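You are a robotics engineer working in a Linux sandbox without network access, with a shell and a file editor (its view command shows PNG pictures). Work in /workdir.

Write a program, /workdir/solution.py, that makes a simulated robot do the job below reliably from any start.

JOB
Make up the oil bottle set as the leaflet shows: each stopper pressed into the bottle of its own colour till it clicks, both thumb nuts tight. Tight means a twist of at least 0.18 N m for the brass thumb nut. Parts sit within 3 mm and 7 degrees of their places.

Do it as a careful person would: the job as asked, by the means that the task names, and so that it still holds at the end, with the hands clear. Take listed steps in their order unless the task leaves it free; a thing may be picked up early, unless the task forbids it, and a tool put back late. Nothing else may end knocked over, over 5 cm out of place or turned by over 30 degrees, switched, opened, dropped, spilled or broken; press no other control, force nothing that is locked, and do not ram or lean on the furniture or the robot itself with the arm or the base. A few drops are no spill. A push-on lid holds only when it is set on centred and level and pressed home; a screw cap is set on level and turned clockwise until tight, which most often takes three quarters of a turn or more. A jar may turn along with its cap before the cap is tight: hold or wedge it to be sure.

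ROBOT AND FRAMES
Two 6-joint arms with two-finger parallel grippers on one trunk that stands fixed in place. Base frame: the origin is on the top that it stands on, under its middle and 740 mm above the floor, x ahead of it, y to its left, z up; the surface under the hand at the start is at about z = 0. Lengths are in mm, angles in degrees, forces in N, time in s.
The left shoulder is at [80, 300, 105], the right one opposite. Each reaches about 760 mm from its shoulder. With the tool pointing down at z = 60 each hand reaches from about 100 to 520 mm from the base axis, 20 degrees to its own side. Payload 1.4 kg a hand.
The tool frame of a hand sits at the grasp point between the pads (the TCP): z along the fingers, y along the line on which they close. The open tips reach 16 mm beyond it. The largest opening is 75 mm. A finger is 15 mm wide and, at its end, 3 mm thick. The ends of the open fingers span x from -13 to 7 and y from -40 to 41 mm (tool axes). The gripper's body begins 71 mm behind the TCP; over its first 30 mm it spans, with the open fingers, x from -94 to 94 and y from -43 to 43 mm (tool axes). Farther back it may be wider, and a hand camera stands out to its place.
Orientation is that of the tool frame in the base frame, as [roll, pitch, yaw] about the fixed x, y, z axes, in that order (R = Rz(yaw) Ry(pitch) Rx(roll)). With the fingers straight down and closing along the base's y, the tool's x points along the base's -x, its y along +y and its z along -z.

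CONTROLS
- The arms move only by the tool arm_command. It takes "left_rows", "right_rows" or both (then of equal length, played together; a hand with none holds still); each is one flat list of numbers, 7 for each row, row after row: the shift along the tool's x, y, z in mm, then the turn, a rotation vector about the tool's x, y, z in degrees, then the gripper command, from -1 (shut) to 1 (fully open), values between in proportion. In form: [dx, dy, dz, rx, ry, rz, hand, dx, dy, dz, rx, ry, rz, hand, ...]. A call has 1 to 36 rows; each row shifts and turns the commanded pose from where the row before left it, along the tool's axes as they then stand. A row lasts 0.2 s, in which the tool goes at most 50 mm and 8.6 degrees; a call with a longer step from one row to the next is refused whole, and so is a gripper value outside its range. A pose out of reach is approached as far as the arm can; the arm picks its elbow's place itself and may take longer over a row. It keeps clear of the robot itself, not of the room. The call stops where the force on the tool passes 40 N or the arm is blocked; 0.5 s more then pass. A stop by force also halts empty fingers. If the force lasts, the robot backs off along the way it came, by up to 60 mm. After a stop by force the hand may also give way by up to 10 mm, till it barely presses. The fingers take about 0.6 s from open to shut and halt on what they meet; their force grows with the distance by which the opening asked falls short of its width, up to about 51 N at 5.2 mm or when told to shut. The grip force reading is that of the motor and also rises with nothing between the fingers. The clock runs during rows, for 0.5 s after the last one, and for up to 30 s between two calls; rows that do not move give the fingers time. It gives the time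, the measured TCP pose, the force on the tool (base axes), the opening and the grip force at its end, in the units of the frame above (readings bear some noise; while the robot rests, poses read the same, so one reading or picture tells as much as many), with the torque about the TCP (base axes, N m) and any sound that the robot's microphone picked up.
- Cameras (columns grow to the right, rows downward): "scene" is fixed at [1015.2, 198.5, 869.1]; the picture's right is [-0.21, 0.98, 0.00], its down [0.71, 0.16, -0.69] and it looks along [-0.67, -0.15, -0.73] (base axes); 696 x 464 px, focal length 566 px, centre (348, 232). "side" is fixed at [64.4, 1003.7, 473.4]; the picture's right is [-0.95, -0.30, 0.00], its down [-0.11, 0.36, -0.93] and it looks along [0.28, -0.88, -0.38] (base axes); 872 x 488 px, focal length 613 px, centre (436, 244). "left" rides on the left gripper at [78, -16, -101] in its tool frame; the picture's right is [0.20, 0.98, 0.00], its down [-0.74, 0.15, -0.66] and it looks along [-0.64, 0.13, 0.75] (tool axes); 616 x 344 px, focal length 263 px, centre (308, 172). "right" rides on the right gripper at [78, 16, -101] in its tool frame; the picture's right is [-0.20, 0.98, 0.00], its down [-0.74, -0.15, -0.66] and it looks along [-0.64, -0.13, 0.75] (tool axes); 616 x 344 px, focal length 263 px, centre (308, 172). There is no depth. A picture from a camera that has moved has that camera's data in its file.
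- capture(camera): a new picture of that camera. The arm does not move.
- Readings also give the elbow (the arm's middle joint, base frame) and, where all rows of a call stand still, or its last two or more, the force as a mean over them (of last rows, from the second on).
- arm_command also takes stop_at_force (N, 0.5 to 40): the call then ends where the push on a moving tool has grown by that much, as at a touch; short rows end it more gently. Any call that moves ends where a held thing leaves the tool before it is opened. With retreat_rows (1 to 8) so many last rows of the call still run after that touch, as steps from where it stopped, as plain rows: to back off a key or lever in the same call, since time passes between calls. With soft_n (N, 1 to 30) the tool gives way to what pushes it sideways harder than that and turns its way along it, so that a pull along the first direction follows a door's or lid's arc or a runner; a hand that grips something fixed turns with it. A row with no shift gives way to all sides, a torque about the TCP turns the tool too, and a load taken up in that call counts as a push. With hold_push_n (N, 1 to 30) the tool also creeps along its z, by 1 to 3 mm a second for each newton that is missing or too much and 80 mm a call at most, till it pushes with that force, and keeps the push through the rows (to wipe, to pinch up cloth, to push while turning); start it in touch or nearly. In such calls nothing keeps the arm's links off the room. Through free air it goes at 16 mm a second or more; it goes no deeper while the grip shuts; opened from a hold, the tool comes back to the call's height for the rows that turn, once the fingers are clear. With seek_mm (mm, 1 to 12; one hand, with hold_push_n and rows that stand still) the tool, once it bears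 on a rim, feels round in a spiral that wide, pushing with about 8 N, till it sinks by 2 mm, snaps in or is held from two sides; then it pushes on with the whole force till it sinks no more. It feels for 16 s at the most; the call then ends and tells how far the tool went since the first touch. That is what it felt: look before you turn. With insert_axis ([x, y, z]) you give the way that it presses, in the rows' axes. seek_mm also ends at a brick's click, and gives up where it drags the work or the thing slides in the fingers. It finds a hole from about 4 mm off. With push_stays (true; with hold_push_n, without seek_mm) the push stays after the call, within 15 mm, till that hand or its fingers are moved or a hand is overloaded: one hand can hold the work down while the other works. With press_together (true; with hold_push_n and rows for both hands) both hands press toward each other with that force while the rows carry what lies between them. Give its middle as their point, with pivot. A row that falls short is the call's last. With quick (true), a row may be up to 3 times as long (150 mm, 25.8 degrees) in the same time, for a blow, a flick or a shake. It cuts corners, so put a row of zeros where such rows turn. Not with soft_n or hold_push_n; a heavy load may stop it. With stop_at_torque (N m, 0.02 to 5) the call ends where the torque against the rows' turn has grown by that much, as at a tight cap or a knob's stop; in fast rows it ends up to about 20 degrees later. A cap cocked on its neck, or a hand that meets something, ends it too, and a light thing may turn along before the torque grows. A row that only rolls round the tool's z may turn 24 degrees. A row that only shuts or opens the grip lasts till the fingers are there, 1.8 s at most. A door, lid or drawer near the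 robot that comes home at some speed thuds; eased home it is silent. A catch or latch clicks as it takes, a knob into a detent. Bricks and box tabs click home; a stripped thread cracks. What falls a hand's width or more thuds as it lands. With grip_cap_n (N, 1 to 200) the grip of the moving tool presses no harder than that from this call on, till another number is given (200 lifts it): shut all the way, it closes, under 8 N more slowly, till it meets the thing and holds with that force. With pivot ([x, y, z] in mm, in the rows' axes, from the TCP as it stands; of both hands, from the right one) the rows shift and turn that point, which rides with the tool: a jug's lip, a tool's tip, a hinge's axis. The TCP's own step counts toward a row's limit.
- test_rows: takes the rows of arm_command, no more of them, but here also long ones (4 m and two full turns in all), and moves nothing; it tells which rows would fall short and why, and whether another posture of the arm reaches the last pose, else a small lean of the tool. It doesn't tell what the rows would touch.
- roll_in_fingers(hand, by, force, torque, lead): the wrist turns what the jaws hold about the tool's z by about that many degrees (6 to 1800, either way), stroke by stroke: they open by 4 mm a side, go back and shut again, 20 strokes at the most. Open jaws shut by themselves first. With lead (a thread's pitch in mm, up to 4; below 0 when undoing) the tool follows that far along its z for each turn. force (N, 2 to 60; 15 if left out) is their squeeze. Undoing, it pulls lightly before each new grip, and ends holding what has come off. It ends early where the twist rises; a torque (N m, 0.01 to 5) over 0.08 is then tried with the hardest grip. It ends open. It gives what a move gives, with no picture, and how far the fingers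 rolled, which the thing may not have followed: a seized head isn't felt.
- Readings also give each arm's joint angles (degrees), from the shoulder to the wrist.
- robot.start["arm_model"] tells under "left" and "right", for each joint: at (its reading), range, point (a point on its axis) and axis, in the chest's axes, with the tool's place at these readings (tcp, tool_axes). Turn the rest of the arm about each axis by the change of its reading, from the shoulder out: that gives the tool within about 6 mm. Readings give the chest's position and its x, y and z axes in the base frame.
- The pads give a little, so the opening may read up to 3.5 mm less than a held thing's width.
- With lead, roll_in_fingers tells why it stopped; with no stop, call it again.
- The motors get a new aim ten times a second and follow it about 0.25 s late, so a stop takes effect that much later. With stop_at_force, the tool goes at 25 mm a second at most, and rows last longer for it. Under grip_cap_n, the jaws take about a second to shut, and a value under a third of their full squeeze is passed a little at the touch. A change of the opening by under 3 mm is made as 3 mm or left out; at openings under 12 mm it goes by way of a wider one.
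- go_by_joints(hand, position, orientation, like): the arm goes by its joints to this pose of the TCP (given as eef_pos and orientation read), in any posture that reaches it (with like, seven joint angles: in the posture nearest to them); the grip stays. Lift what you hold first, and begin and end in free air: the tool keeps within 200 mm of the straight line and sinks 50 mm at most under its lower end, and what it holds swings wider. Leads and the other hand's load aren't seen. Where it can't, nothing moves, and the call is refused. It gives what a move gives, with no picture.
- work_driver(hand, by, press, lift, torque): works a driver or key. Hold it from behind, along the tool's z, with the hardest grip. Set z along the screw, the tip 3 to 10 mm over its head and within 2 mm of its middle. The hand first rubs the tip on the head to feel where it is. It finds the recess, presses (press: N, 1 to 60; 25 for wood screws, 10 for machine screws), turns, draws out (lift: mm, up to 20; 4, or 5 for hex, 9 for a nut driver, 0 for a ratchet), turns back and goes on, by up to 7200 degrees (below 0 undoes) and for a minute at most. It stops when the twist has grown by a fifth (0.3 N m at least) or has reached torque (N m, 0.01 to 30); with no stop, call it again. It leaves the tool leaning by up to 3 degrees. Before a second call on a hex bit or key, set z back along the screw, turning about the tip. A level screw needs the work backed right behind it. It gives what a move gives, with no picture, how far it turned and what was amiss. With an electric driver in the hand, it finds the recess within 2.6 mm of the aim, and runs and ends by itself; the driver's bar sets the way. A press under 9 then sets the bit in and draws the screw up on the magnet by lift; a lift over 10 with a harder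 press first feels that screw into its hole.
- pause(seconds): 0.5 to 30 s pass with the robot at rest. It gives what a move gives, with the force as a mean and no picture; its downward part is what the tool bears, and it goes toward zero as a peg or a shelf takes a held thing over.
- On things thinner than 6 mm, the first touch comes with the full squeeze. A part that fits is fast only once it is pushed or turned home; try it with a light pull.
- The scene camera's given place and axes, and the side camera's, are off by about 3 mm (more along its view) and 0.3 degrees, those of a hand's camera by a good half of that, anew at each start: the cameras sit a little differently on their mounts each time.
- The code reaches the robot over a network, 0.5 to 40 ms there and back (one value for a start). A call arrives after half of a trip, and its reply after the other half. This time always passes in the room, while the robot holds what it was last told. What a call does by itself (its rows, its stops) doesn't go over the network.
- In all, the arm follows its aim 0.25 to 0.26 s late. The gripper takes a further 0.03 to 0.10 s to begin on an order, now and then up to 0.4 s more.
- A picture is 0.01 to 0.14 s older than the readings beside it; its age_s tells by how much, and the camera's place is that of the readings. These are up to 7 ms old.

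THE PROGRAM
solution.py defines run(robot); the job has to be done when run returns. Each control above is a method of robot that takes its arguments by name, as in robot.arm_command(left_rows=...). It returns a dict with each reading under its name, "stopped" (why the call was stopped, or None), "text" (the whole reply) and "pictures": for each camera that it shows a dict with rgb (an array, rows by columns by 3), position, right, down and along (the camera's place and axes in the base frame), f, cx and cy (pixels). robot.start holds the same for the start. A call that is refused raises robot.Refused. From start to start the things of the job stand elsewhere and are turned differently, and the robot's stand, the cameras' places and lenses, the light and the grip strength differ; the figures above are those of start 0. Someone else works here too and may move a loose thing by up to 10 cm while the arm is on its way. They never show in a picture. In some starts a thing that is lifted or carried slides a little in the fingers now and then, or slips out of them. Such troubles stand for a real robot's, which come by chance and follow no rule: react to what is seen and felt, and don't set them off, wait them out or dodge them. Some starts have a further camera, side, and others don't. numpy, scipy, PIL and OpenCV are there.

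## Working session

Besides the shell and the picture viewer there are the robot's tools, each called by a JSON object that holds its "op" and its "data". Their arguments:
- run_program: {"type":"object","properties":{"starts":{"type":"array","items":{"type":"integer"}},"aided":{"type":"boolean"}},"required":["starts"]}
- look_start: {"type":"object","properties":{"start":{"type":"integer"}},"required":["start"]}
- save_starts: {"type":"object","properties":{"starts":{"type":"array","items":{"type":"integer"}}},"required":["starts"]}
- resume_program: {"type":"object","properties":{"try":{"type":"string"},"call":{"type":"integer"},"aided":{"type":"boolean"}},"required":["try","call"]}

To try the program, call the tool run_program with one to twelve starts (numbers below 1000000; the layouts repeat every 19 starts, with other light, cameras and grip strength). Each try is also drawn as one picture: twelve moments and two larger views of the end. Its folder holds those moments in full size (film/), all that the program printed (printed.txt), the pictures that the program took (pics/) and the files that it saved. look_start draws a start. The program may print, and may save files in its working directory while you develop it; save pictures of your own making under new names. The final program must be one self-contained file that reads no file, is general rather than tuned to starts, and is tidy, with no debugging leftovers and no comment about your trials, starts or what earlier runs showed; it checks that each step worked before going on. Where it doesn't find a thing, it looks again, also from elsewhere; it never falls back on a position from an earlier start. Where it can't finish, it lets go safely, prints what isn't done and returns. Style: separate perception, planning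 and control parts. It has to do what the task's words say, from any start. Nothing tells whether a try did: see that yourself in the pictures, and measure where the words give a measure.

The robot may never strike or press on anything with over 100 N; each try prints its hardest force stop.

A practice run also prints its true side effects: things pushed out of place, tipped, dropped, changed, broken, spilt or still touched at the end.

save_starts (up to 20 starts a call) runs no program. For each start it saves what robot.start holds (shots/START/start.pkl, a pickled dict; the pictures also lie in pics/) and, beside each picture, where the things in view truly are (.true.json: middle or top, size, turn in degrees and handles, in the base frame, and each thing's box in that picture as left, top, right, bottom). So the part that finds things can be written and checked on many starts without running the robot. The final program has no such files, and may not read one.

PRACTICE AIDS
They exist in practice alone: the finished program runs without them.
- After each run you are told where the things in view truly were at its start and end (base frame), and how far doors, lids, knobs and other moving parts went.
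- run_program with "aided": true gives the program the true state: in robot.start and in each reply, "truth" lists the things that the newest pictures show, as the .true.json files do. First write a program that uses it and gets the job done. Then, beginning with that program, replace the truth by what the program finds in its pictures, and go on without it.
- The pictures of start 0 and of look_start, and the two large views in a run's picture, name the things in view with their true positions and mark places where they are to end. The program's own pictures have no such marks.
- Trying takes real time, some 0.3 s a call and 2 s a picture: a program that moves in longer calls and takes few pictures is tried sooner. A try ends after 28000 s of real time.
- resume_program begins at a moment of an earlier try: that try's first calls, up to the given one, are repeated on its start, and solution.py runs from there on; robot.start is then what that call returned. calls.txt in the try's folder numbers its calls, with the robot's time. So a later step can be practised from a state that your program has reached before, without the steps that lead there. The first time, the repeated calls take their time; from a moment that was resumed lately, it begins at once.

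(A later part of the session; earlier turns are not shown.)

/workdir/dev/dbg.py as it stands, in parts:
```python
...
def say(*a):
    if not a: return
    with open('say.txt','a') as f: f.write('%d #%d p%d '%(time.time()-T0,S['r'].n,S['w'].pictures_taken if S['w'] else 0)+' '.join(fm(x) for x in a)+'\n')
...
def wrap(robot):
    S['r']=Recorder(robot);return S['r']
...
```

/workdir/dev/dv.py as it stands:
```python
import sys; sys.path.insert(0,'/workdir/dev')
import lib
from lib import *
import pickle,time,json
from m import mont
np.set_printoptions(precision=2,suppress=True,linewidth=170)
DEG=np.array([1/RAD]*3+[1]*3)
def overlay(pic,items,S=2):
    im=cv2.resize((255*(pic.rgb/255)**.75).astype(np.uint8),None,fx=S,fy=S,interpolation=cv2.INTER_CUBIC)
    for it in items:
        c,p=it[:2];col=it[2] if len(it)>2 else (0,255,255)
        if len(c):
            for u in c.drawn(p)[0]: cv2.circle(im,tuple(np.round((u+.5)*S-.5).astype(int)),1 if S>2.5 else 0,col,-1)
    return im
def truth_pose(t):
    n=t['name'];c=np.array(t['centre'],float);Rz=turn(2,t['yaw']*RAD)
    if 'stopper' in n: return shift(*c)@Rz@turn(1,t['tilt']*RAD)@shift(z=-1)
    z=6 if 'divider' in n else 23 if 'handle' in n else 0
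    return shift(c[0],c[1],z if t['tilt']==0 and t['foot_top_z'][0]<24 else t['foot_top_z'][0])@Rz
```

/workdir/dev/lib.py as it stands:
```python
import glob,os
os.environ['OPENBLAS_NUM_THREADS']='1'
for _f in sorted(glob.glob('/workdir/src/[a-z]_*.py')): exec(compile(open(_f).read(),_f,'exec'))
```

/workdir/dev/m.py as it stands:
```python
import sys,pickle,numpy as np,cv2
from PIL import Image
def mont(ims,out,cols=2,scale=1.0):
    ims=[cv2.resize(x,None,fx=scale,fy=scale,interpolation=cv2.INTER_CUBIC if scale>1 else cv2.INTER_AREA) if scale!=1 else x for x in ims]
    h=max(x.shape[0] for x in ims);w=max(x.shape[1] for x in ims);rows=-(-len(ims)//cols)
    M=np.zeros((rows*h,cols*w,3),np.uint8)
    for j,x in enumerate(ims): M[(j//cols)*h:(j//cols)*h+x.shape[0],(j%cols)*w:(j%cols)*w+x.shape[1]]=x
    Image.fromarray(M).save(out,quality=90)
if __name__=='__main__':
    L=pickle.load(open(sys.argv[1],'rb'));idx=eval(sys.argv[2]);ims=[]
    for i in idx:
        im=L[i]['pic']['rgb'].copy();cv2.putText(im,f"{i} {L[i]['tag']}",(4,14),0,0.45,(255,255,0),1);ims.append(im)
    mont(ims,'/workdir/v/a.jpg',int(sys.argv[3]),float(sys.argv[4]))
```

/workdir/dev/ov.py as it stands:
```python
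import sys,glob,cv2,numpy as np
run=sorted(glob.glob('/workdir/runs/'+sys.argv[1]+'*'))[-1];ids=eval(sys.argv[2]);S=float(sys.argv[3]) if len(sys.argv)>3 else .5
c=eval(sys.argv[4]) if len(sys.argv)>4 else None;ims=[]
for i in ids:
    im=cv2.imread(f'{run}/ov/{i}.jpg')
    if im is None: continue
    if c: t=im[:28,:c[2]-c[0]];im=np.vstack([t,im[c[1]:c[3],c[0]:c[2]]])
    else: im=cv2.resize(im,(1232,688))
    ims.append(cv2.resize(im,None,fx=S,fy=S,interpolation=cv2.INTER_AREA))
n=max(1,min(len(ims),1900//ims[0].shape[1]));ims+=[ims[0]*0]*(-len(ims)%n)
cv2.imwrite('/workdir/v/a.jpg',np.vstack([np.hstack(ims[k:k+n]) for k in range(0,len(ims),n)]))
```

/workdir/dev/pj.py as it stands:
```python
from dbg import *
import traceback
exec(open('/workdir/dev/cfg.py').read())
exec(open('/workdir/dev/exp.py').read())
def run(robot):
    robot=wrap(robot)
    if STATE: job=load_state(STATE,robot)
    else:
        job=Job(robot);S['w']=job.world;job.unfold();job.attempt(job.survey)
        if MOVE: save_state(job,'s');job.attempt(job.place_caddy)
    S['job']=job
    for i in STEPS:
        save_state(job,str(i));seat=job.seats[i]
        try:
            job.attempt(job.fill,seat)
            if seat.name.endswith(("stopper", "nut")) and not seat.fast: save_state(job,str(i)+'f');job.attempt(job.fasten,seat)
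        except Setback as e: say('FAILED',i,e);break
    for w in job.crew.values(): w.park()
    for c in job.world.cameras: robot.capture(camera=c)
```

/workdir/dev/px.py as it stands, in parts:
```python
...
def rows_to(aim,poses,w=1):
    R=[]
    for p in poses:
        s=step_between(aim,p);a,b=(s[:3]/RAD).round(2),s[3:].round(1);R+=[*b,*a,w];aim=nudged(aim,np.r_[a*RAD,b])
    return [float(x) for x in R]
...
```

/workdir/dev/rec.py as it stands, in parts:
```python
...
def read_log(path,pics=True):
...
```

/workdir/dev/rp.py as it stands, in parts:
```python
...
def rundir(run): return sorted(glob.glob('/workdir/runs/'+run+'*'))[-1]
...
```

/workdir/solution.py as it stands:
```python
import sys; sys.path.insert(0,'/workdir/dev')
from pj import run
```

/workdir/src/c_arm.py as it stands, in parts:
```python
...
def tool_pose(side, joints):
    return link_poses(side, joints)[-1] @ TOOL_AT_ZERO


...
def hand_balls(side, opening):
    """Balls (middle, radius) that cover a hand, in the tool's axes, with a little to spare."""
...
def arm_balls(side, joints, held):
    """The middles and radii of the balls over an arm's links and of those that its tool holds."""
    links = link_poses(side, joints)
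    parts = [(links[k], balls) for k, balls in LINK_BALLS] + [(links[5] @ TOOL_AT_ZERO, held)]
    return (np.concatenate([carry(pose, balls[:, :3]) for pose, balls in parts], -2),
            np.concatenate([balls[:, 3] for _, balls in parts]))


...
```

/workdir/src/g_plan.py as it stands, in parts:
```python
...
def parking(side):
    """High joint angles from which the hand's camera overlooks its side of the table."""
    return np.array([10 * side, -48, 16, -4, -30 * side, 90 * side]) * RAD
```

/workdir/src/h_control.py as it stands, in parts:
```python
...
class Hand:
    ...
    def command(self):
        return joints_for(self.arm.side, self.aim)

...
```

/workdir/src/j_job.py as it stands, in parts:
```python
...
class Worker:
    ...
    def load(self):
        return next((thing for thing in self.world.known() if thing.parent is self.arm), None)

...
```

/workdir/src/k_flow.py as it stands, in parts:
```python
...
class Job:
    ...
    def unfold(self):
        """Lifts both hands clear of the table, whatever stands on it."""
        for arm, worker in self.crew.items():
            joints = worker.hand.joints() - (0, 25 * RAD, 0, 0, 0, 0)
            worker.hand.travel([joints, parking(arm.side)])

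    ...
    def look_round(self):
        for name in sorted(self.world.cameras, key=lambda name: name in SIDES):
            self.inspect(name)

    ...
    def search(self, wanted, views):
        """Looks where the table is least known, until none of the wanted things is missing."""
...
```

```bash
cd /workdir; grep -n "nut" runs/030_start11/say.txt | head -8; awk '/== nut/{f=1} f' runs/030_start11/say.txt | cut -c1-150 | head -120; cat dev/rec.py dev/lt.py dev/th.py
```

```text
175:1017 #580 p267 == nut left 4.1 to caddy [-82.0 0.0 203.0] hold [0.0 -35.0 0.0 -5.4 0.0 17.0]
176:1028 #590 p271 gripped nut opening 24.1 off [-0.1 0.1 0.0 -0.9 -0.2 -0.9]
183:1071 #611 p281 released nut 0.8 [0.0 -0.0 0.0 0.2 0.2 -0.2]
184:1071 #611 p281 == fasten nut right 9.9 110.0
185:1097 #622 p285   stroke 0 T 0.05 F [0.5 -0.4 0.1] nut [-82.3 0.1 203.0] 25.2
186:1113 #628 p286   stroke 1 T 0.06 F [0.4 -1.1 0.3] nut [-82.3 0.0 202.9] 23.8
187:1124 #633 p287   stroke 2 T -0.04 F [1.1 -0.1 -0.2] nut [-82.3 -0.0 202.6] 25.5
188:1135 #638 p288   stroke 3 T 0.02 F [0.2 -1.1 0.6] nut [-82.4 0.0 202.4] 24.1
1017 #580 p267 == nut left 4.1 to caddy [-82.0 0.0 203.0] hold [0.0 -35.0 0.0 -5.4 0.0 17.0]
1028 #590 p271 gripped nut opening 24.1 off [-0.1 0.1 0.0 -0.9 -0.2 -0.9]
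1048 #600 p277    miss [0.3 0.2 0.1 -2.0 0.1 31.2] F [-0.2 1.2 -2.2]
1056 #603 p278    miss [0.1 0.2 0.0 0.3 0.7 7.8] F [1.2 -1.1 0.6]
1061 #605 p279    miss [-0.1 -0.4 -0.2 1.4 0.5 0.0] F [-0.1 -1.4 1.7]
1061 #605 p279   gate 6.2 height 0.0
1065 #607 p280    miss [0.1 -0.4 -0.2 0.9 0.3 0.2] F [-1.4 2.4 -2.5]
1065 #607 p280   down 0.2
1071 #611 p281 released nut 0.8 [0.0 -0.0 0.0 0.2 0.2 -0.2]
1071 #611 p281 == fasten nut right 9.9 110.0
1097 #622 p285   stroke 0 T 0.05 F [0.5 -0.4 0.1] nut [-82.3 0.1 203.0] 25.2
1113 #628 p286   stroke 1 T 0.06 F [0.4 -1.1 0.3] nut [-82.3 0.0 202.9] 23.8
1124 #633 p287   stroke 2 T -0.04 F [1.1 -0.1 -0.2] nut [-82.3 -0.0 202.6] 25.5
1135 #638 p288   stroke 3 T 0.02 F [0.2 -1.1 0.6] nut [-82.4 0.0 202.4] 24.1
1147 #643 p289   stroke 4 T 0.02 F [-0.3 0.2 1.9] nut [-82.4 0.0 202.0] 25.2
1158 #649 p290   stroke 5 T 0.09 F [-0.2 -1.5 1.8] nut [-82.4 0.0 201.8] 24.8
1170 #655 p291   stroke 6 T 0.06 F [-0.6 -0.2 2.0] nut [-82.3 0.0 201.5] 23.8
1182 #661 p292   stroke 7 T 0.01 F [0.1 -0.7 0.6] nut [-82.2 -0.0 201.2] 25.2
1193 #666 p293   stroke 8 T 0.01 F [-0.5 -1.3 0.3] nut [-82.2 -0.0 200.8] 24.1
1204 #671 p294   stroke 9 T 0.05 F [-1.0 0.6 2.7] nut [-82.1 -0.0 200.6] 25.2
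1216 #676 p295   stroke 10 T 0.00 F [0.3 -0.3 2.2] nut [-82.0 -0.0 200.3] 24.8
1226 #681 p296   stroke 11 T 0.01 F [-0.2 -0.9 -0.6] nut [-82.0 -0.0 200.1] 24.1
1237 #686 p297   stroke 12 T 0.00 F [-0.8 0.7 0.3] nut [-82.0 -0.1 199.8] 25.2
1250 #691 p298   stroke 13 T 0.02 F [-0.4 -0.6 0.7] nut [-81.9 -0.1 199.4] 23.8
1261 #696 p299   stroke 14 T 0.01 F [0.5 0.3 2.5] nut [-81.9 -0.1 199.1] 25.5
1272 #701 p300   stroke 15 T 0.01 F [0.1 0.8 -0.1] nut [-81.8 -0.1 199.1] 24.1
1283 #706 p301   stroke 16 T 0.03 F [0.1 -0.4 2.5] nut [-81.8 -0.1 198.7] 25.2
1294 #711 p302   stroke 17 T 0.07 F [0.4 -1.0 0.3] nut [-81.7 -0.1 198.3] 24.8
1307 #716 p303   stroke 18 T -0.03 F [0.5 0.2 0.0] nut [-81.7 -0.1 198.1] 24.5
1320 #721 p304   stroke 19 T -0.05 F [1.8 -0.6 0.9] nut [-81.6 -0.1 197.7] 24.1
1332 #726 p305   stroke 20 T -0.01 F [0.9 0.7 0.4] nut [-81.6 -0.1 197.6] 24.1
1344 #731 p306   stroke 21 T 0.01 F [0.8 -0.4 -0.1] nut [-81.5 -0.1 197.6] 24.8
1356 #736 p307   stroke 22 T 0.03 F [1.3 -1.4 -0.1] nut [-81.5 -0.1 197.5] 24.5
1369 #742 p308   stroke 23 T -0.01 F [1.0 -0.8 0.4] nut [-81.4 -0.1 197.5] 24.8
1380 #747 p309   stroke 24 T 0.05 F [1.6 -1.5 0.0] nut [-81.3 -0.0 197.6] 24.8
1391 #752 p310   stroke 25 T -0.02 F [1.3 -1.0 0.2] nut [-81.2 -0.0 197.6] 25.2
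1401 #757 p311   stroke 26 T 0.02 F [1.4 -1.1 -0.7] nut [-81.2 -0.0 197.5] 24.8
1412 #762 p312   stroke 27 T 0.08 F [1.1 -0.3 0.6] nut [-81.1 -0.0 197.6] 25.2
1422 #767 p313   stroke 28 T -0.05 F [0.2 -2.8 0.0] nut [-81.0 -0.0 197.6] 25.2
1433 #772 p314   stroke 29 T 0.03 F [0.7 -2.1 0.0] nut [-80.9 -0.0 197.5] 25.2
1444 #777 p315   stroke 30 T 0.02 F [-0.2 -0.3 0.8] nut [-80.9 -0.0 197.6] 25.2
1458 #783 p316   stroke 31 T 0.02 F [0.7 -1.9 -2.5] nut [-80.8 0.0 197.6] 25.2
1469 #788 p317   stroke 32 T 0.05 F [1.5 -0.8 0.3] nut [-80.8 0.0 197.6] 25.2
1481 #793 p318   stroke 33 T 0.05 F [0.1 -1.2 1.3] nut [-80.7 0.1 197.6] 25.2
1492 #798 p319   stroke 34 T 0.07 F [1.5 -1.0 0.3] nut [-80.6 0.1 197.7] 25.2
1504 #803 p320   stroke 35 T 0.03 F [1.0 -2.3 0.4] nut [-80.5 0.1 197.6] 25.2
1516 #808 p321   stroke 36 T 0.04 F [1.4 -1.5 0.3] nut [-80.5 0.1 197.6] 25.2
1526 #813 p322   stroke 37 T 0.06 F [1.1 -1.5 0.8] nut [-80.4 0.1 197.6] 25.2
1537 #818 p323   stroke 38 T 0.06 F [1.6 0.5 -0.2] nut [-80.3 0.1 197.6] 25.2
1543 #824 p324 SETBACK the nut isn't fast
1550 #831 p330 == fasten nut right 15.7 90.0
1565 #842 p334   stroke 0 T 0.09 F [-0.4 -2.2 0.0] nut [-81.3 0.0 197.2] 25.5
1574 #847 p335   stroke 1 T 0.07 F [-0.1 -1.2 -0.4] nut [-81.3 -0.0 196.7] 25.2
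1583 #852 p336   stroke 2 T 0.08 F [-0.1 -2.1 -0.3] nut [-81.3 -0.0 196.5] 25.2
1592 #858 p337   stroke 3 T 0.09 F [0.0 -0.6 -0.5] nut [-81.3 -0.1 196.4] 25.2
1602 #863 p338   stroke 4 T 0.07 F [0.7 0.7 2.2] nut [-81.3 -0.1 196.2] 25.2
1612 #868 p339   stroke 5 T 0.05 F [0.4 -1.0 0.0] nut [-81.2 -0.1 196.2] 25.5
1623 #874 p340   stroke 6 T 0.09 F [1.5 -0.2 1.9] nut [-81.2 -0.1 196.1] 25.2
1633 #879 p341   stroke 7 T 0.12 F [-0.6 -0.2 -0.4] nut [-81.2 -0.2 196.1] 25.2
1643 #884 p342   stroke 8 T 0.10 F [-0.4 -1.5 0.1] nut [-81.2 -0.2 196.1] 25.2
1655 #889 p343   stroke 9 T 0.11 F [0.3 -1.1 0.3] nut [-81.2 -0.2 196.1] 25.2
1664 #894 p344   stroke 10 T 0.05 F [-0.3 0.6 -0.4] nut [-81.1 -0.2 196.1] 25.5
1676 #900 p345   stroke 11 T 0.05 F [-0.6 0.0 0.6] nut [-81.1 -0.2 196.0] 25.2
1687 #905 p346   stroke 12 T 0.11 F [-0.5 -1.4 0.5] nut [-81.1 -0.2 196.0] 25.2
1697 #910 p347   stroke 13 T 0.15 F [0.2 0.0 0.8] nut [-81.0 -0.2 196.0] 25.2
1705 #915 p348    twist 2 T 0.20 yaw -102.2 [0.4 -0.7 0.0] ['snap']
1707 #916 p348    twist 4 T 0.33 yaw -103.8 [2.4 -1.3 1.9] ['snap']
1709 #917 p348    twist 6 T 0.25 yaw -106.0 [0.3 -0.1 1.2] ['snap']
1711 #918 p348    twist 8 T 0.26 yaw -108.0 [3.3 -0.8 1.7] ['snap']
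1713 #919 p348    twist 10 T 0.21 yaw -110.4 [0.5 -0.4 0.4] ['snap']
1715 #920 p348    twist 12 T 0.14 yaw -112.6 [1.0 0.6 2.1] ['snap']
1717 #921 p348    twist 14 T 0.09 yaw -114.5 [-0.8 -0.4 0.7] ['snap']
1719 #922 p348    twist 16 T 0.09 yaw -117.0 [1.2 -0.1 1.4] ['snap']
1721 #923 p348    twist 18 T 0.02 yaw -119.0 [-0.1 0.2 1.7] ['snap']
1724 #924 p348    twist 20 T 0.00 yaw -121.3 [1.7 0.1 1.3] ['snap']
1726 #925 p348    twist 22 T 0.23 yaw -122.1 [1.7 0.0 2.0] ['snap']
1729 #926 p348    twist 24 T 0.28 yaw -123.2 [2.1 -0.4 2.2] ['snap']
1732 #927 p348    twist 26 T 0.34 yaw -124.8 [3.2 -0.3 1.5] ['snap']
1734 #928 p348    twist 28 T 0.34 yaw -126.9 [1.1 -0.2 0.0] ['snap']
1737 #929 p348    twist 30 T 0.38 yaw -128.5 [0.5 1.0 2.0] ['snap']
1744 #935 p349 == nut right 5.0 to caddy [82.0 0.0 203.0] hold [31.3 -31.3 86.0 -0.0 -5.9 16.5]
1746 #937 p349 right hand out of reach, approached as far as the arm can: row 4 (row 4: the arm would meet the other arm; short by 3.0 mm and 2.0 degr
1754 #947 p353 gripped nut opening 24.1 off [-0.2 0.1 -0.1 -0.5 -0.7 -0.6]
1755 #948 p353 right hand out of reach, approached as far as the arm can: row 5 (row 5: the arm would meet the other arm; short by 3.0 mm and 1.0 degr
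1758 #951 p354 right hand out of reach, approached as far as the arm can: row 3 (row 3: the arm would meet the other arm; short by 19.0 mm and 3.0 deg
1761 #955 p356 right hand out of reach, approached as far as the arm can: row 2 (row 2: the arm would meet the other arm; short by 11.0 mm and 1.0 deg
1764 #960 p360    miss [-2.6 1.9 -1.1 -61.0 199.5 -184.0] F [-1.2 -5.7 -0.8]
1781 #966 p363    miss [-0.1 0.2 -0.0 -0.5 -2.1 10.9] F [-1.5 -2.5 -3.0]
1785 #970 p366    miss [0.1 -0.0 0.0 -0.4 -0.4 11.6] F [-0.8 0.3 -1.7]
1790 #974 p369    miss [-0.1 0.2 0.0 0.3 0.4 -0.8] F [2.2 1.4 1.3]
1790 #974 p369   gate 6.2 height -0.8
1793 #978 p372    miss [0.0 0.2 0.1 -0.4 0.3 -2.3] F [-0.3 0.1 -0.8]
1793 #978 p372   down -2.3
1795 #980 p372 heard: thud
1797 #982 p373 released nut False [0.0 0.0 0.0 0.0 0.0 0.0]
1797 #982 p373 SETBACK no way found to get at the nut
1807 #989 p379 == fasten nut right 9.3 119.99999999999999
1815 #997 p385 SETBACK the nut isn't where it was
1825 #1005 p391 == fasten nut right 9.3 119.99999999999999
1835 #1013 p397 SETBACK the nut isn't where it was
1844 #1021 p403 == fasten nut right 9.3 119.99999999999999
1852 #1029 p409 SETBACK the nut isn't where it was
1861 #1037 p415 == fasten nut right 9.3 119.99999999999999
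1869 #1045 p421 SETBACK the nut isn't where it was
1878 #1053 p427 == fasten nut right 9.2 119.99999999999999
1886 #1060 p433 SETBACK the nut isn't where it was
1886 #1060 p433 FAILED 16 gave up
import pickle,time,numpy as np,cv2
class Recorder:
    """Wraps the robot and logs every call (dev only)."""
    def __init__(s,robot):
        s._r=robot;s.start=robot.start;s.Refused=robot.Refused;s.n=0;s.f=open('log.pk','wb');s.note=None;s.truth=robot.start.get('truth');s._w('start',{},robot.start)
    def _w(s,name,kw,r):
        r={k:v for k,v in r.items()}
        if r.get('truth'): s.truth=r['truth']
        r['pictures']={k:{**p,'rgb':cv2.imencode('.png',np.asarray(p['rgb']),[cv2.IMWRITE_PNG_COMPRESSION,1])[1]} for k,p in (r.get('pictures') or {}).items()}
        pickle.dump(dict(n=s.n,name=name,kw=kw,r=r,note=s.note() if s.note else None),s.f);s.f.flush()
    def __getattr__(s,name):
        def call(**kw):
            r=getattr(s._r,name)(**kw);s.n+=1;s._w(name,kw,r);return r
        return call
def read_log(path,pics=True):
    out=[]
    with open(path+'/log.pk','rb') as f:
        while True:
            try: e=pickle.load(f)
            except (EOFError,pickle.UnpicklingError): break
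            if pics:
                for p in e['r']['pictures'].values(): p['rgb']=cv2.imdecode(p['rgb'],1)
            out.append(e)
    return out
from rp import *
L=read_log(rundir(sys.argv[1]),False);a,b=int(sys.argv[2]),int(sys.argv[3])
for e in L:
    if a<=e['n']<=b and e['name']!='capture':
        r=e['r'];h='left' if 'left_rows' in e['kw'] else 'right'
        print(e['n'],h,len(e['kw'].get(h+'_rows',[]))//7,r['clock'],r[h+'_eef_pos'],'op',r[h+'_opening'],r[h+'_grip_force'],'F',r[h+'_force'],r[h+'_wrist_torque'],r['stopped'],[(k,v) for k,v in r.items() if 'sound' in k],[l for l in r['text'].split('\n') if not l.startswith(('left_','right_','chest','clock'))] if len(sys.argv)>4 else '')
"""history of true poses: th.py RUN key [from to]"""
from rp import *
L=read_log(rundir(sys.argv[1]),False);last=None;p=0;a,b=(int(sys.argv[3]),int(sys.argv[4])) if len(sys.argv)>3 else (0,1e9)
out=[]
for e in L:
    p+=e['name']=='capture'
    v=[(*map(int,t['centre']),int(t['yaw']),t['tilt']) for t in e['r'].get('truth') or [] if sys.argv[2] in t['name']]
    if v and (last is None or len(v)!=len(last) or np.abs(np.array(v)-np.array(last)).max()>1) and a<=e['n']<=b: out.append('#%d p%d %s'%(e['n'],p,' '.join(str(x).replace(' ','') for x in v)));last=v
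print(' | '.join(out))
```

```bash
cd /workdir/dev; cat px.py rp.py; python lt.py 030 935 962 1 | cut -c1-330; python lt.py 030 914 931 | cut -c1-130
```

```text
from dbg import *
def rows_to(aim,poses,w=1):
    R=[]
    for p in poses:
        s=step_between(aim,p);a,b=(s[:3]/RAD).round(2),s[3:].round(1);R+=[*b,*a,w];aim=nudged(aim,np.r_[a*RAD,b])
    return [float(x) for x in R]
def short(r): return [l for l in r['text'].split('\n') if not l.startswith(('left_','right_','chest','clock','left joints'))]
def run(robot):
    robot=wrap(robot);job=Job(robot);w=job.world;S['w']=w;job.unfold();job.look_round()
    arm=w.arms['left'];k=job.crew[arm];hand=k.hand
    q0=np.array([-20,0,0,-40,0,0])*RAD;k.go(q0)
    rng=np.random.default_rng(0);out=[];t0=time.time()
    while len(out)<500:
        q=np.array([rng.uniform(-140,90),rng.uniform(-70,20),rng.uniform(15,84),rng.uniform(-150,-5),rng.uniform(-70,70),rng.uniform(-115,115)])*RAD
        T=tool_pose(1,q)
        if not(0<T[2,3]<260) or T[2,2]>-.1 or (np.hypot(T[0,3]-60,T[1,3]-300)>190 and np.hypot(*T[:2,3])>190): continue
        qa=hand.command();mid=np.r_[(qa[0]+q[0])/2,qa[1:3],q[3:]]
        Q=np.vstack([np.linspace(qa,mid,11)[1:],np.linspace(mid,q,27)[1:]])
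        try: r=robot.test_rows(left_rows=rows_to(hand.aim,tool_pose(1,Q)));out.append((Q,r['text']))
        except robot.Refused as e: say('ref',e);out.append((Q,None))
    pickle.dump(out,open('probe.pkl','wb'));say('probe done',time.time()-t0)
    tool=shift(470,-10,10)@turn(2,-37*RAD)@turn(1,-35*RAD)@POINTING_DOWN
    k.go(arm.joints_to(moved(tool,40*UP)),0);hand.glide(k.line(tool,40,-4,3));say('touch',arm.reading[:3,3],arm.force)
    q=hand.joints()
    def rep(tag,r):
        w.read(r);say(tag,arm.reading[:3,3],'F',arm.force,'lead',hand.aim[:3,3]-arm.reading[:3,3],(hand.command()-hand.joints())/RAD,r['clock'],short(r))
        if r['stopped']: hand.aim=arm.reading.copy()
    def play(tag,P,**o):
        Q=hand.led(np.array([q]*len(P)),np.array(P,float));poses=tool_pose(1,Q);R=rows_to(hand.aim,poses,-1);hand.aim=poses[-1]
        try: rep(tag,robot.arm_command(left_rows=R,**o))
        except robot.Refused as e: say(tag,'refused',e);hand.aim=arm.reading.copy()
    play('ramp',np.linspace(1,30,36));play('back',np.linspace(0,0,3))
    play('fast',[5,10,15,20,25,25,25,20,15,10,5,0]);play('back',[0,0,0])
    play('hold20',[5,10,15]+[20]*20);
    hand.send([hand.led(q)]*3,0)
    play('hp',[5,10,15,20,25]+[25]*10,hold_push_n=20)
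from dbg import *
from rec import read_log
import glob,dbg
class Fake:
    Refused=Exception
    def __init__(s,L,n): s.L=L;s.i=n;s.start=L[0]['r'];s.n=n
    def __getattr__(s,name):
        def call(**kw):
            s.i+=1;s.n+=1;e=s.L[s.i];assert e['name']==name,(e['name'],name,s.i);r=dict(e['r'])
            r['pictures']={k:{**p,'rgb':cv2.imdecode(p['rgb'],1)} for k,p in r['pictures'].items()};return r
        return call
def rundir(run): return sorted(glob.glob('/workdir/runs/'+run+'*'))[-1]
def restore(run,step):
    d=rundir(run);L=read_log(d,False);p=glob.glob(f'{d}/state_*_{step}.pkl')[0];n=int(os.path.basename(p).split('_')[1])
    i=[j for j,e in enumerate(L) if e['n']==n];F=Fake(L,i[-1] if i else 0);S['r']=F;k=load_state(p,F)
    os.makedirs('/tmp/rp',exist_ok=True);os.chdir('/tmp/rp');lib.say=lambda *a:print('#%d p%d'%(F.n,k.world.pictures_taken),*[fm(x) for x in a]);return k
def aims(run):
    L=read_log(rundir(run),False);W={h:Arm(Belief(),h,L[0]['r']) for h in SIDES};A={h:W[h].reading.copy() for h in SIDES};out=[]
    for e in L[1:]:
        if e['name']!='arm_command': continue
        for h in SIDES:
            if h+'_rows' in e['kw']:
                Q=[]
                for r in np.reshape(e['kw'][h+'_rows'],(-1,7)): A[h]=nudged(A[h],np.r_[r[3:6]*RAD,r[:3]]);Q.append(joints_for(SIDES[h],A[h]))
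                W[h].read(e['r']);out.append((e['n'],h,np.array(Q),joints_for(SIDES[h],W[h].reading),W[h].force,W[h].torque,e['r']))
                if e['r']['stopped']: A[h]=W[h].reading.copy()
    return out
936 left 7 1829.0 [192.8, 246.3, 259.4] op 34.0 5.1 F [-4.7, 9.5, -11.5] [0.53, -0.31, -0.13] None [] ["left joints allow a turn about the tool's z of: [230.0, -20.0]"]
937 right 8 1830.4 [173.3, 236.3, 58.8] op 39.1 0.2 F [-0.7, -0.5, 0.2] [0.0, 0.01, -0.01] None [] ['right hand out of reach, approached as far as the arm can: row 4 (row 4: the arm would meet the other arm; short by 3.0 mm and 2.0 degrees)', "right joints allow a turn about the tool's z of: [120.0, 0.0]"]
938 right 0 1831.1 [173.5, 236.1, 58.9] op 39.1 0.1 F [-0.4, -0.3, 0.4] [-0.03, 0.0, 0.02] None [] []
940 right 16 1834.9 [177.5, 257.7, 33.4] op 39.1 0.1 F [-0.4, -0.9, -0.5] [0.02, -0.02, 0.0] None [] ["right joints allow a turn about the tool's z of: [120.0, -10.0]"]
942 right 10 1837.5 [176.6, 259.0, 34.7] op 39.1 0.2 F [0.2, 1.2, 1.2] [0.0, -0.01, -0.02] None [] ["right joints allow a turn about the tool's z of: [120.0, -10.0]"]
944 right 9 1840.0 [177.7, 259.0, 18.8] op 39.1 0.1 F [0.2, 0.3, -0.3] [0.04, 0.0, -0.05] None [] ["right joints allow a turn about the tool's z of: [120.0, 0.0]"]
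946 right 7 1842.0 [176.7, 259.7, 18.1] op 39.1 0.0 F [-0.1, 0.4, -0.2] [-0.01, -0.01, 0.01] None [] ["right joints allow a turn about the tool's z of: [120.0, 0.0]"]
947 right 4 1843.5 [176.5, 259.7, 18.0] op 24.1 60.4 F [0.1, 0.4, 0.4] [-0.03, 0.01, 0.0] None [] ["right joints allow a turn about the tool's z of: [120.0, -10.0]"]
948 right 10 1845.1 [176.2, 258.9, 35.1] op 24.1 59.8 F [0.4, 1.8, -0.5] [0.04, -0.01, 0.03] None [] ['right hand out of reach, approached as far as the arm can: row 5 (row 5: the arm would meet the other arm; short by 3.0 mm and 1.0 degrees)', "right joints allow a turn about the tool's z of: [120.0, 0.0]"]
949 right 0 1845.8 [176.4, 257.9, 34.3] op 24.1 60.7 F [0.5, 2.1, -0.6] [-0.03, 0.03, -0.01] None [] []
951 right 31 1847.3 [188.8, 254.6, 39.1] op 24.1 59.8 F [0.0, 0.0, -1.2] [0.01, 0.01, 0.0] None [] ['right hand out of reach, approached as far as the arm can: row 3 (row 3: the arm would meet the other arm; short by 19.0 mm and 3.0 degrees)', "right joints allow a turn about the tool's z of: [120.0, 0.0]"]
952 right 0 1848.1 [188.1, 253.9, 38.0] op 24.1 60.1 F [0.1, -0.9, -0.3] [-0.02, -0.01, 0.0] None [] []
955 right 26 1849.7 [192.5, 240.5, 40.4] op 24.1 60.1 F [0.5, 2.5, -0.8] [-0.05, -0.05, 0.0] None [] ['right hand out of reach, approached as far as the arm can: row 2 (row 2: the arm would meet the other arm; short by 11.0 mm and 1.0 degrees)', "right joints allow a turn about the tool's z of: [120.0, 0.0]"]
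956 right 0 1850.4 [192.1, 238.4, 37.5] op 24.1 59.9 F [-1.2, -5.7, -0.8] [0.06, -0.02, -0.01] None [] []
961 right 36 1858.5 [246.4, 34.4, 197.4] op 24.1 60.3 F [-1.1, -0.3, -2.2] [0.04, 0.02, -0.01] None [] ["right joints allow a turn about the tool's z of: [150.0, -90.0]"]
962 right 10 1861.0 [244.4, 35.6, 230.1] op 24.1 59.9 F [-0.3, -1.6, -2.5] [0.06, 0.02, 0.01] None [] ["right joints allow a turn about the tool's z of: [150.0, -90.0]"]
914 right 4 1793.7 [237.8, -126.2, 213.5] op 24.8 60.0 F [-0.5, -1.1, -0.6] [0.0, -0.23, -0.03] None [] 
915 right 4 1795.1 [237.3, -125.9, 213.4] op 24.8 59.5 F [0.4, -0.7, 0.0] [0.01, 0.04, 0.2] None [] 
916 right 4 1796.4 [237.5, -126.0, 213.4] op 24.8 59.8 F [2.4, -1.3, 1.9] [0.01, 0.26, 0.33] None [] 
917 right 4 1797.7 [237.4, -125.7, 213.3] op 24.8 60.4 F [0.3, -0.1, 1.2] [-0.02, -0.17, 0.25] None [] 
918 right 4 1799.0 [237.4, -125.1, 213.4] op 24.5 60.2 F [3.3, -0.8, 1.7] [0.02, 0.3, 0.26] None [] 
919 right 4 1800.4 [237.5, -125.2, 213.3] op 24.5 59.7 F [0.5, -0.4, 0.4] [0.03, -0.06, 0.21] None [] 
920 right 4 1801.7 [237.2, -124.5, 213.0] op 24.1 60.4 F [1.0, 0.6, 2.1] [-0.02, 0.02, 0.14] None [] 
921 right 4 1803.0 [237.6, -124.4, 212.9] op 24.1 59.9 F [-0.8, -0.4, 0.7] [0.01, -0.12, 0.09] None [] 
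922 right 4 1804.4 [237.4, -123.5, 213.0] op 23.8 59.9 F [1.2, -0.1, 1.4] [0.0, -0.06, 0.09] None [] 
923 right 4 1805.7 [237.6, -123.4, 213.0] op 23.5 59.6 F [-0.1, 0.2, 1.7] [0.03, -0.05, 0.02] None [] 
924 right 4 1807.0 [237.6, -123.0, 213.0] op 23.5 59.5 F [1.7, 0.1, 1.3] [0.05, 0.06, 0.0] None [] 
925 right 4 1808.3 [237.7, -123.1, 213.0] op 23.1 59.9 F [1.7, 0.0, 2.0] [0.06, 0.08, 0.23] None [] 
926 right 4 1809.7 [237.5, -123.0, 213.0] op 23.1 60.4 F [2.1, -0.4, 2.2] [0.1, 0.07, 0.28] None [] 
927 right 4 1811.0 [237.4, -123.0, 212.9] op 23.1 60.1 F [3.2, -0.3, 1.5] [0.03, 0.07, 0.34] None [] 
928 right 4 1812.3 [237.0, -122.9, 213.0] op 23.1 60.1 F [1.1, -0.2, 0.0] [-0.02, -0.1, 0.34] None [] 
929 right 4 1813.7 [237.4, -123.3, 213.0] op 23.1 60.0 F [0.5, 1.0, 2.0] [-0.2, -0.27, 0.38] None [] 
930 right 4 1815.2 [236.5, -122.5, 213.2] op 37.1 0.1 F [0.5, -0.4, 1.5] [0.02, -0.03, 0.06] None [] 
931 right 4 1816.5 [236.7, -122.4, 213.0] op 37.1 0.1 F [-0.4, -0.8, -0.5] [-0.02, 0.01, -0.01] None [] 
```

```bash
cd /workdir/dev; python lt.py 030 931 936 1 | cut -c1-200; python -c "
from dv import *
print(tool_pose(1,parking(1))[:3].round(2))
from rp import *
L=read_log(rundir('030'),False)
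for e in L:
    if e['n'] in (931,932,933,934,935,936,937,940,948,951,955,961): print(e['n'],e['name'],e['r'].get('left_eef_pos'),e['r'].get('left_force'),e['r'].get('right_eef_pos'),e['r'].get('right_force'))
"; python th.py 030 caddy 900 1000; python ov.py 030 "[349,353,355,357]" 0.5
```

```text
931 right 4 1816.5 [236.7, -122.4, 213.0] op 37.1 0.1 F [-0.4, -0.8, -0.5] [-0.02, 0.01, -0.01] None [] ["right joints allow a turn about the tool's z of: [130.0, -120.0]"]
932 right 4 1818.0 [236.5, -122.3, 212.8] op 33.0 0.1 F [0.1, 0.6, 0.3] [0.01, 0.0, -0.03] None [] ["right joints allow a turn about the tool's z of: [130.0, -120.0]"]
933 right 12 1821.0 [237.3, -122.0, 263.1] op 33.0 0.2 F [-0.1, -0.6, -1.5] [0.03, -0.02, 0.01] None [] ["right joints allow a turn about the tool's z of: [130.0, -120.0]"]
934 right 26 1826.9 [190.7, 211.2, 134.3] op 75.1 0.1 F [4.2, -18.6, 8.2] [1.92, 0.82, 0.04] None [] ["right joints allow a turn about the tool's z of: [120.0, -30.0]"]
936 left 7 1829.0 [192.8, 246.3, 259.4] op 34.0 5.1 F [-4.7, 9.5, -11.5] [0.53, -0.31, -0.13] None [] ["left joints allow a turn about the tool's z of: [230.0, -20.0]"]
[[ -0.14  -0.8    0.59 194.3 ]
 [ -0.9   -0.14  -0.4  200.56]
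 [  0.4   -0.59  -0.7  303.77]]
931 arm_command [193.7, 200.0, 304.8] [-0.1, -0.6, 1.0] [236.7, -122.4, 213.0] [-0.4, -0.8, -0.5]
932 arm_command [193.7, 200.0, 304.8] [0.0, 0.4, -1.1] [236.5, -122.3, 212.8] [0.1, 0.6, 0.3]
933 arm_command [193.7, 200.0, 304.8] [0.6, -0.9, -0.3] [237.3, -122.0, 263.1] [-0.1, -0.6, -1.5]
934 arm_command [190.2, 241.9, 265.6] [-5.1, 11.4, -7.3] [190.7, 211.2, 134.3] [4.2, -18.6, 8.2]
935 capture None None None None
936 arm_command [192.8, 246.3, 259.4] [-4.7, 9.5, -11.5] [192.1, 216.0, 127.8] [5.8, -12.8, 9.2]
937 arm_command [193.4, 202.7, 297.5] [-0.1, 0.2, -2.1] [173.3, 236.3, 58.8] [-0.7, -0.5, 0.2]
940 arm_command [193.2, 201.6, 299.0] [0.7, 0.2, -1.5] [177.5, 257.7, 33.4] [-0.4, -0.9, -0.5]
948 arm_command [193.3, 201.7, 299.9] [-0.2, 0.7, -0.1] [176.2, 258.9, 35.1] [0.4, 1.8, -0.5]
951 arm_command [193.3, 201.7, 300.1] [-0.4, 0.3, -2.2] [188.8, 254.6, 39.1] [0.0, 0.0, -1.2]
955 arm_command [193.2, 201.5, 300.6] [0.2, 0.0, -0.7] [192.5, 240.5, 40.4] [0.5, 2.5, -0.8]
961 arm_command [193.3, 201.2, 301.1] [0.8, 0.3, -1.7] [246.4, 34.4, 197.4] [-1.1, -0.3, -2.2]
#900 p345 (241,-36,105,88,0) | #961 p360 (281,-138,105,95,0)
```

View /workdir/v/a.jpg

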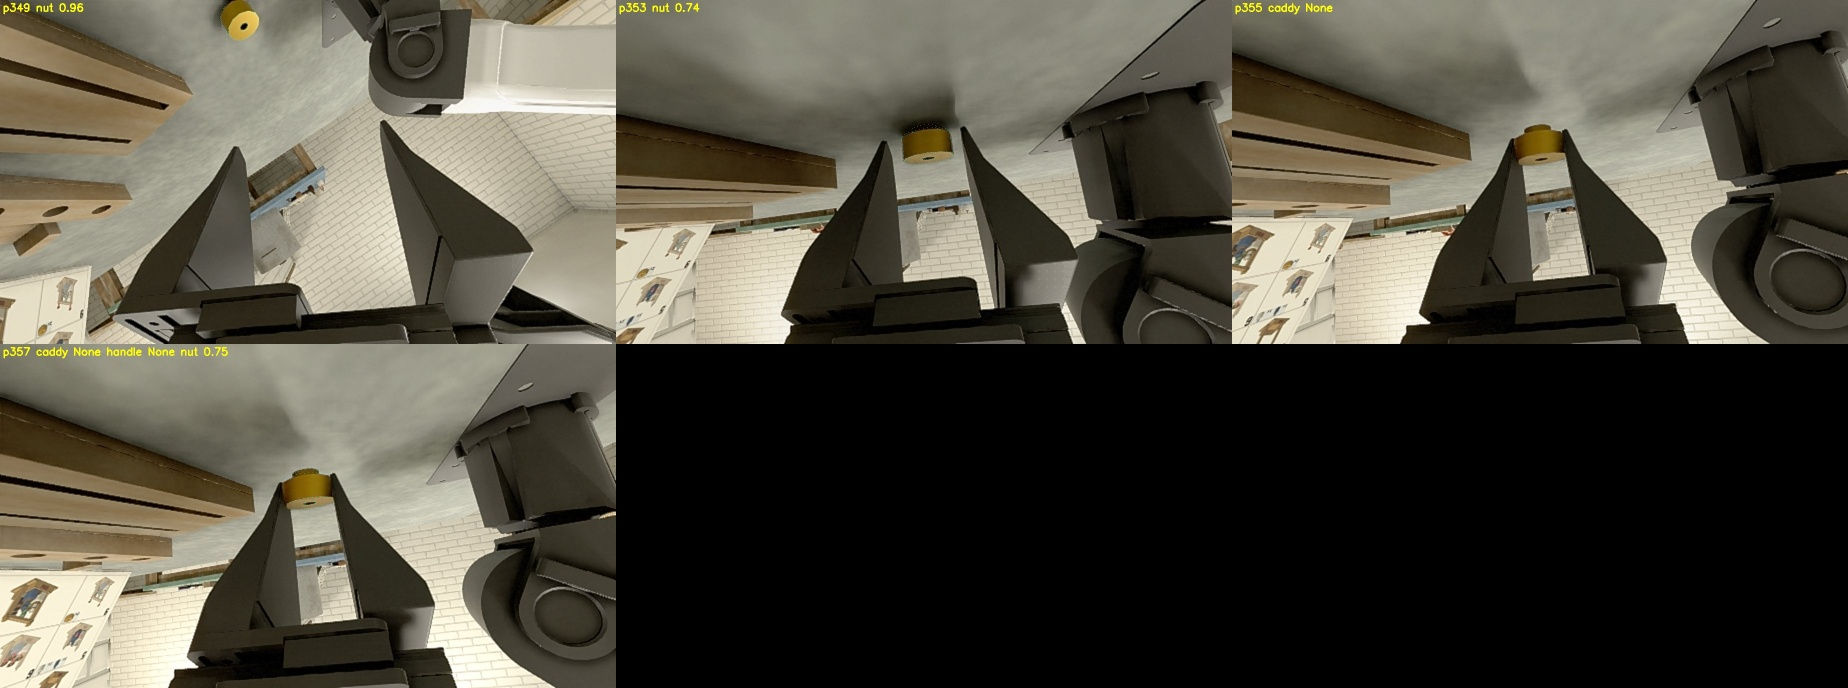

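```bash
cd /workdir/dev; cat > px2.py <<'E'
from px import *
def run(robot):
    robot=wrap(robot);job=Job(robot);w=job.world;S['w']=w;job.unfold();job.look_round()
    arm=w.arms['right'];k=job.crew[arm];hand=k.hand
    q0=np.array([20,0,-10,-40,0,0])*RAD;k.go(q0)
    rng=np.random.default_rng(0);out=[];t0=time.time()
    while len(out)<400:
        q=np.array([rng.uniform(55,110),rng.uniform(0,90),rng.uniform(-66,20),rng.uniform(-100,-5),rng.uniform(-50,50),rng.uniform(-115,115)])*RAD
        T=tool_pose(-1,q)
        if not(0<T[2,3]<300) or T[2,2]>-.3 or np.hypot(T[0,3]-110,T[1,3]-270)>110 or T[0,3]<60: continue
        qa=hand.command();mid=np.r_[q[0]-35*RAD,q[1:]]
        Q=np.vstack([np.linspace(qa,mid,7)[1:],np.linspace(mid,q,31)[1:]])
        try: r=robot.test_rows(right_rows=rows_to(hand.aim,tool_pose(-1,Q)));out.append((Q,r['text']))
        except robot.Refused as e: say('ref',e)
    pickle.dump((out,w.arms['left'].joints),open('probe.pkl','wb'));say('probe done',time.time()-t0)
E
printf "import sys; sys.path.insert(0,'/workdir/dev')\nfrom px2 import run\n" > ../solution.py
```

```text
(no output)
```

{"op": "run_program", "data": {"starts": [11]}}

```text
start 11: the program ran to its end; ended at 32 s after 407 calls; force stops 0; side effects: none; picture: runs/031_start11/film.png
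truly, at the start (base frame, mm): oak caddy middle [239.0, 10.0, 105.0], turned 80.0 degrees; pale divider middle [279.0, 232.0, 34.0], turned -76.0 degrees; dark divider middle [325.0, 244.0, 34.0], turned -76.0 degrees; oak handle middle [491.0, 310.0, 29.0], turned -85.0 degrees; green oil bottle middle [237.0, -351.0, 64.0], turned -1.0 degrees; cork drip collar middle [320.0, -333.0, 6.0], turned 170.0 degrees; black oil bottle middle [376.0, -156.0, 64.0], turned 148.0 degrees; cork drip collar middle [575.0, -209.0, 6.0], turned 136.0 degrees; white oil bottle middle [394.0, -250.0, 64.0], turned -87.0 degrees; cork drip collar middle [505.0, -426.0, 6.0], turned 26.0 degrees; blue oil bottle middle [577.0, -126.0, 64.0], turned 54.0 degrees; cork drip collar middle [286.0, -227.0, 6.0], turned 158.0 degrees; brass thumb nut middle [401.0, 487.0, 8.0], turned 8.0 degrees; brass thumb nut middle [175.0, 269.0, 8.0], turned -36.0 degrees; green stopper middle [191.0, 154.0, 13.0], turned 103.0 degrees; black stopper middle [452.0, 133.0, 14.0], turned 147.0 degrees
truly, at the end (base frame, mm): oak caddy middle [239.0, 10.0, 105.0], turned 80.0 degrees; pale divider middle [279.0, 232.0, 34.0], turned -76.0 degrees; dark divider middle [325.0, 244.0, 34.0], turned -76.0 degrees; oak handle middle [491.0, 310.0, 29.0], turned -85.0 degrees; green oil bottle middle [237.0, -351.0, 64.0], turned -1.0 degrees; cork drip collar middle [320.0, -333.0, 6.0], turned 170.0 degrees; black oil bottle middle [376.0, -156.0, 64.0], turned 148.0 degrees; cork drip collar middle [575.0, -209.0, 6.0], turned 136.0 degrees; white oil bottle middle [394.0, -250.0, 64.0], turned -87.0 degrees; cork drip collar middle [505.0, -426.0, 6.0], turned 26.0 degrees; blue oil bottle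 middle [577.0, -126.0, 64.0], turned 54.0 degrees; cork drip collar middle [286.0, -227.0, 6.0], turned 158.0 degrees; brass thumb nut middle [401.0, 487.0, 8.0], turned 8.0 degrees; brass thumb nut middle [175.0, 269.0, 8.0], turned -36.0 degrees; green stopper middle [191.0, 154.0, 13.0], turned 103.0 degrees; black stopper middle [452.0, 133.0, 14.0], turned 147.0 degrees
```

```bash
cd /workdir/dev; cat > pr5.py <<'E'
from dv import *
import re,collections
out,ql=pickle.load(open('/workdir/runs/031_start11/probe.pkl','rb'))
print(collections.Counter(re.sub(r'[\d.]+','#',m) for Q,t in out for m in re.findall(r'row \d+: ([^;)]*)',t)[:1]))
print(out[0][1][:400])
Lm,Lr=arm_balls(1,ql,hand_balls(1,75))
rows=[]
for Q,t in out:
    m=re.search(r'row (\d+): ([^;)]*)',t)
    k=int(m[1])-1 if m else len(Q)
    if m and 'other arm' not in m[2]: continue
    def gaps(q):
        M,R=arm_balls(-1,q,hand_balls(-1,75))
        D=cdist(M,Lm)-R[:,None]-Lr
        plate=(np.linalg.norm(np.maximum(np.abs(M-(60,300,0))-(36,100,20),0),axis=1)-R).min()
        foot=(cdist(M,[(60,300,z) for z in (25,70,105)]).min(1)-R).min()
        return plate,foot,D[:,:7].min(),D[:,7:LINK_COUNT].min(),D[:,LINK_COUNT:].min()
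    rows.append((bool(m),gaps(Q[min(k,len(Q)-1)]),np.min([gaps(q) for q in Q[:k]],0)))
F=np.array([r[1] for r in rows if r[0]]);OK=np.array([r[2] for r in rows])
print(len(F),len(OK));print('ok min',np.percentile(OK,[0,1,5],axis=0).round(0))
np.set_printoptions(linewidth=200)
for th in ((35,70,20,20,20),(35,80,30,30,30),(40,85,35,35,35),(45,95,45,45,45)):
    un=F[(F>th).all(1)];print(th,'unexplained',len(un),'ok but banned',(OK<th).any(1).sum());print(un[:8].round(0))
E
python pr5.py
```

```text
Counter({'the arm would meet the other arm': 277, "the arm would meet the robot's body": 29})
right hand would fall short: row 21, 22, 23, 24, 25, 26, 27, 28, 29, 30, 31, 32, 33, 34, 35, 36 (row 21: the arm would meet the other arm; short by 12.0 mm and 1.0 degrees; no clear posture reaches the last pose from here)
277 371
ok min [[ -3.  42. -14.   1. -33.]
 [ 12.  51.  -7.   9. -32.]
 [ 43.  62.  14.  38. -25.]]
(35, 70, 20, 20, 20) unexplained 0 ok but banned 352
[]
(35, 80, 30, 30, 30) unexplained 0 ok but banned 362
[]
(40, 85, 35, 35, 35) unexplained 0 ok but banned 363
[]
(45, 95, 45, 45, 45) unexplained 0 ok but banned 364
[]
```

```bash
cd /workdir/dev; cat >> pr5.py <<'E'
print('---')
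for c,nm in enumerate('plate foot upper fore hand'.split()):
    G=F-(35,45,0,0,0);sel=G.argmin(1)==c
    if sel.any(): print(nm,sel.sum(),np.percentile(F[sel,c],[0,10,50,90,100]).round(0))
print(F[F[:,4]>15].round(0)[:30])
E
python pr5.py | sed -n '/---/,$p'
```

```text
---
plate 14 [-2.  3. 21. 38. 49.]
foot 2 [54. 54. 54. 55. 55.]
upper 9 [-23. -18.  -7.   1.   4.]
hand 252 [-36. -24. -13.   0.   6.]
[[ 53.  54.  11. 172.  30.]
 [ 60.  47.  -7. 133.  37.]
 [ 35.  59.  23. 187.  54.]
 [ 45.  56.  -4. 111.  30.]
 [ 11.  62.  24. 148.  36.]
 [ 23.  58.  25. 132.  27.]
 [ 49.  67.  30. 204.  73.]
 [ 19.  46.  22. 146.  33.]
 [  1.  52.  32. 187.  62.]
 [ 33.  50.  29. 195.  67.]
 [ 49.  40. -17. 150.  26.]
 [ 79.  51.   4. 127.  28.]
 [ 61.  48.  -2. 148.  50.]
 [ -2.  44. -13. 163.  25.]
 [ 39.  58.   4. 137.  38.]
 [  6.  51.  12. 131.  33.]
 [ 30.  35. -23. 151.  60.]
 [ 13.  43. -16. 164.  80.]]
```

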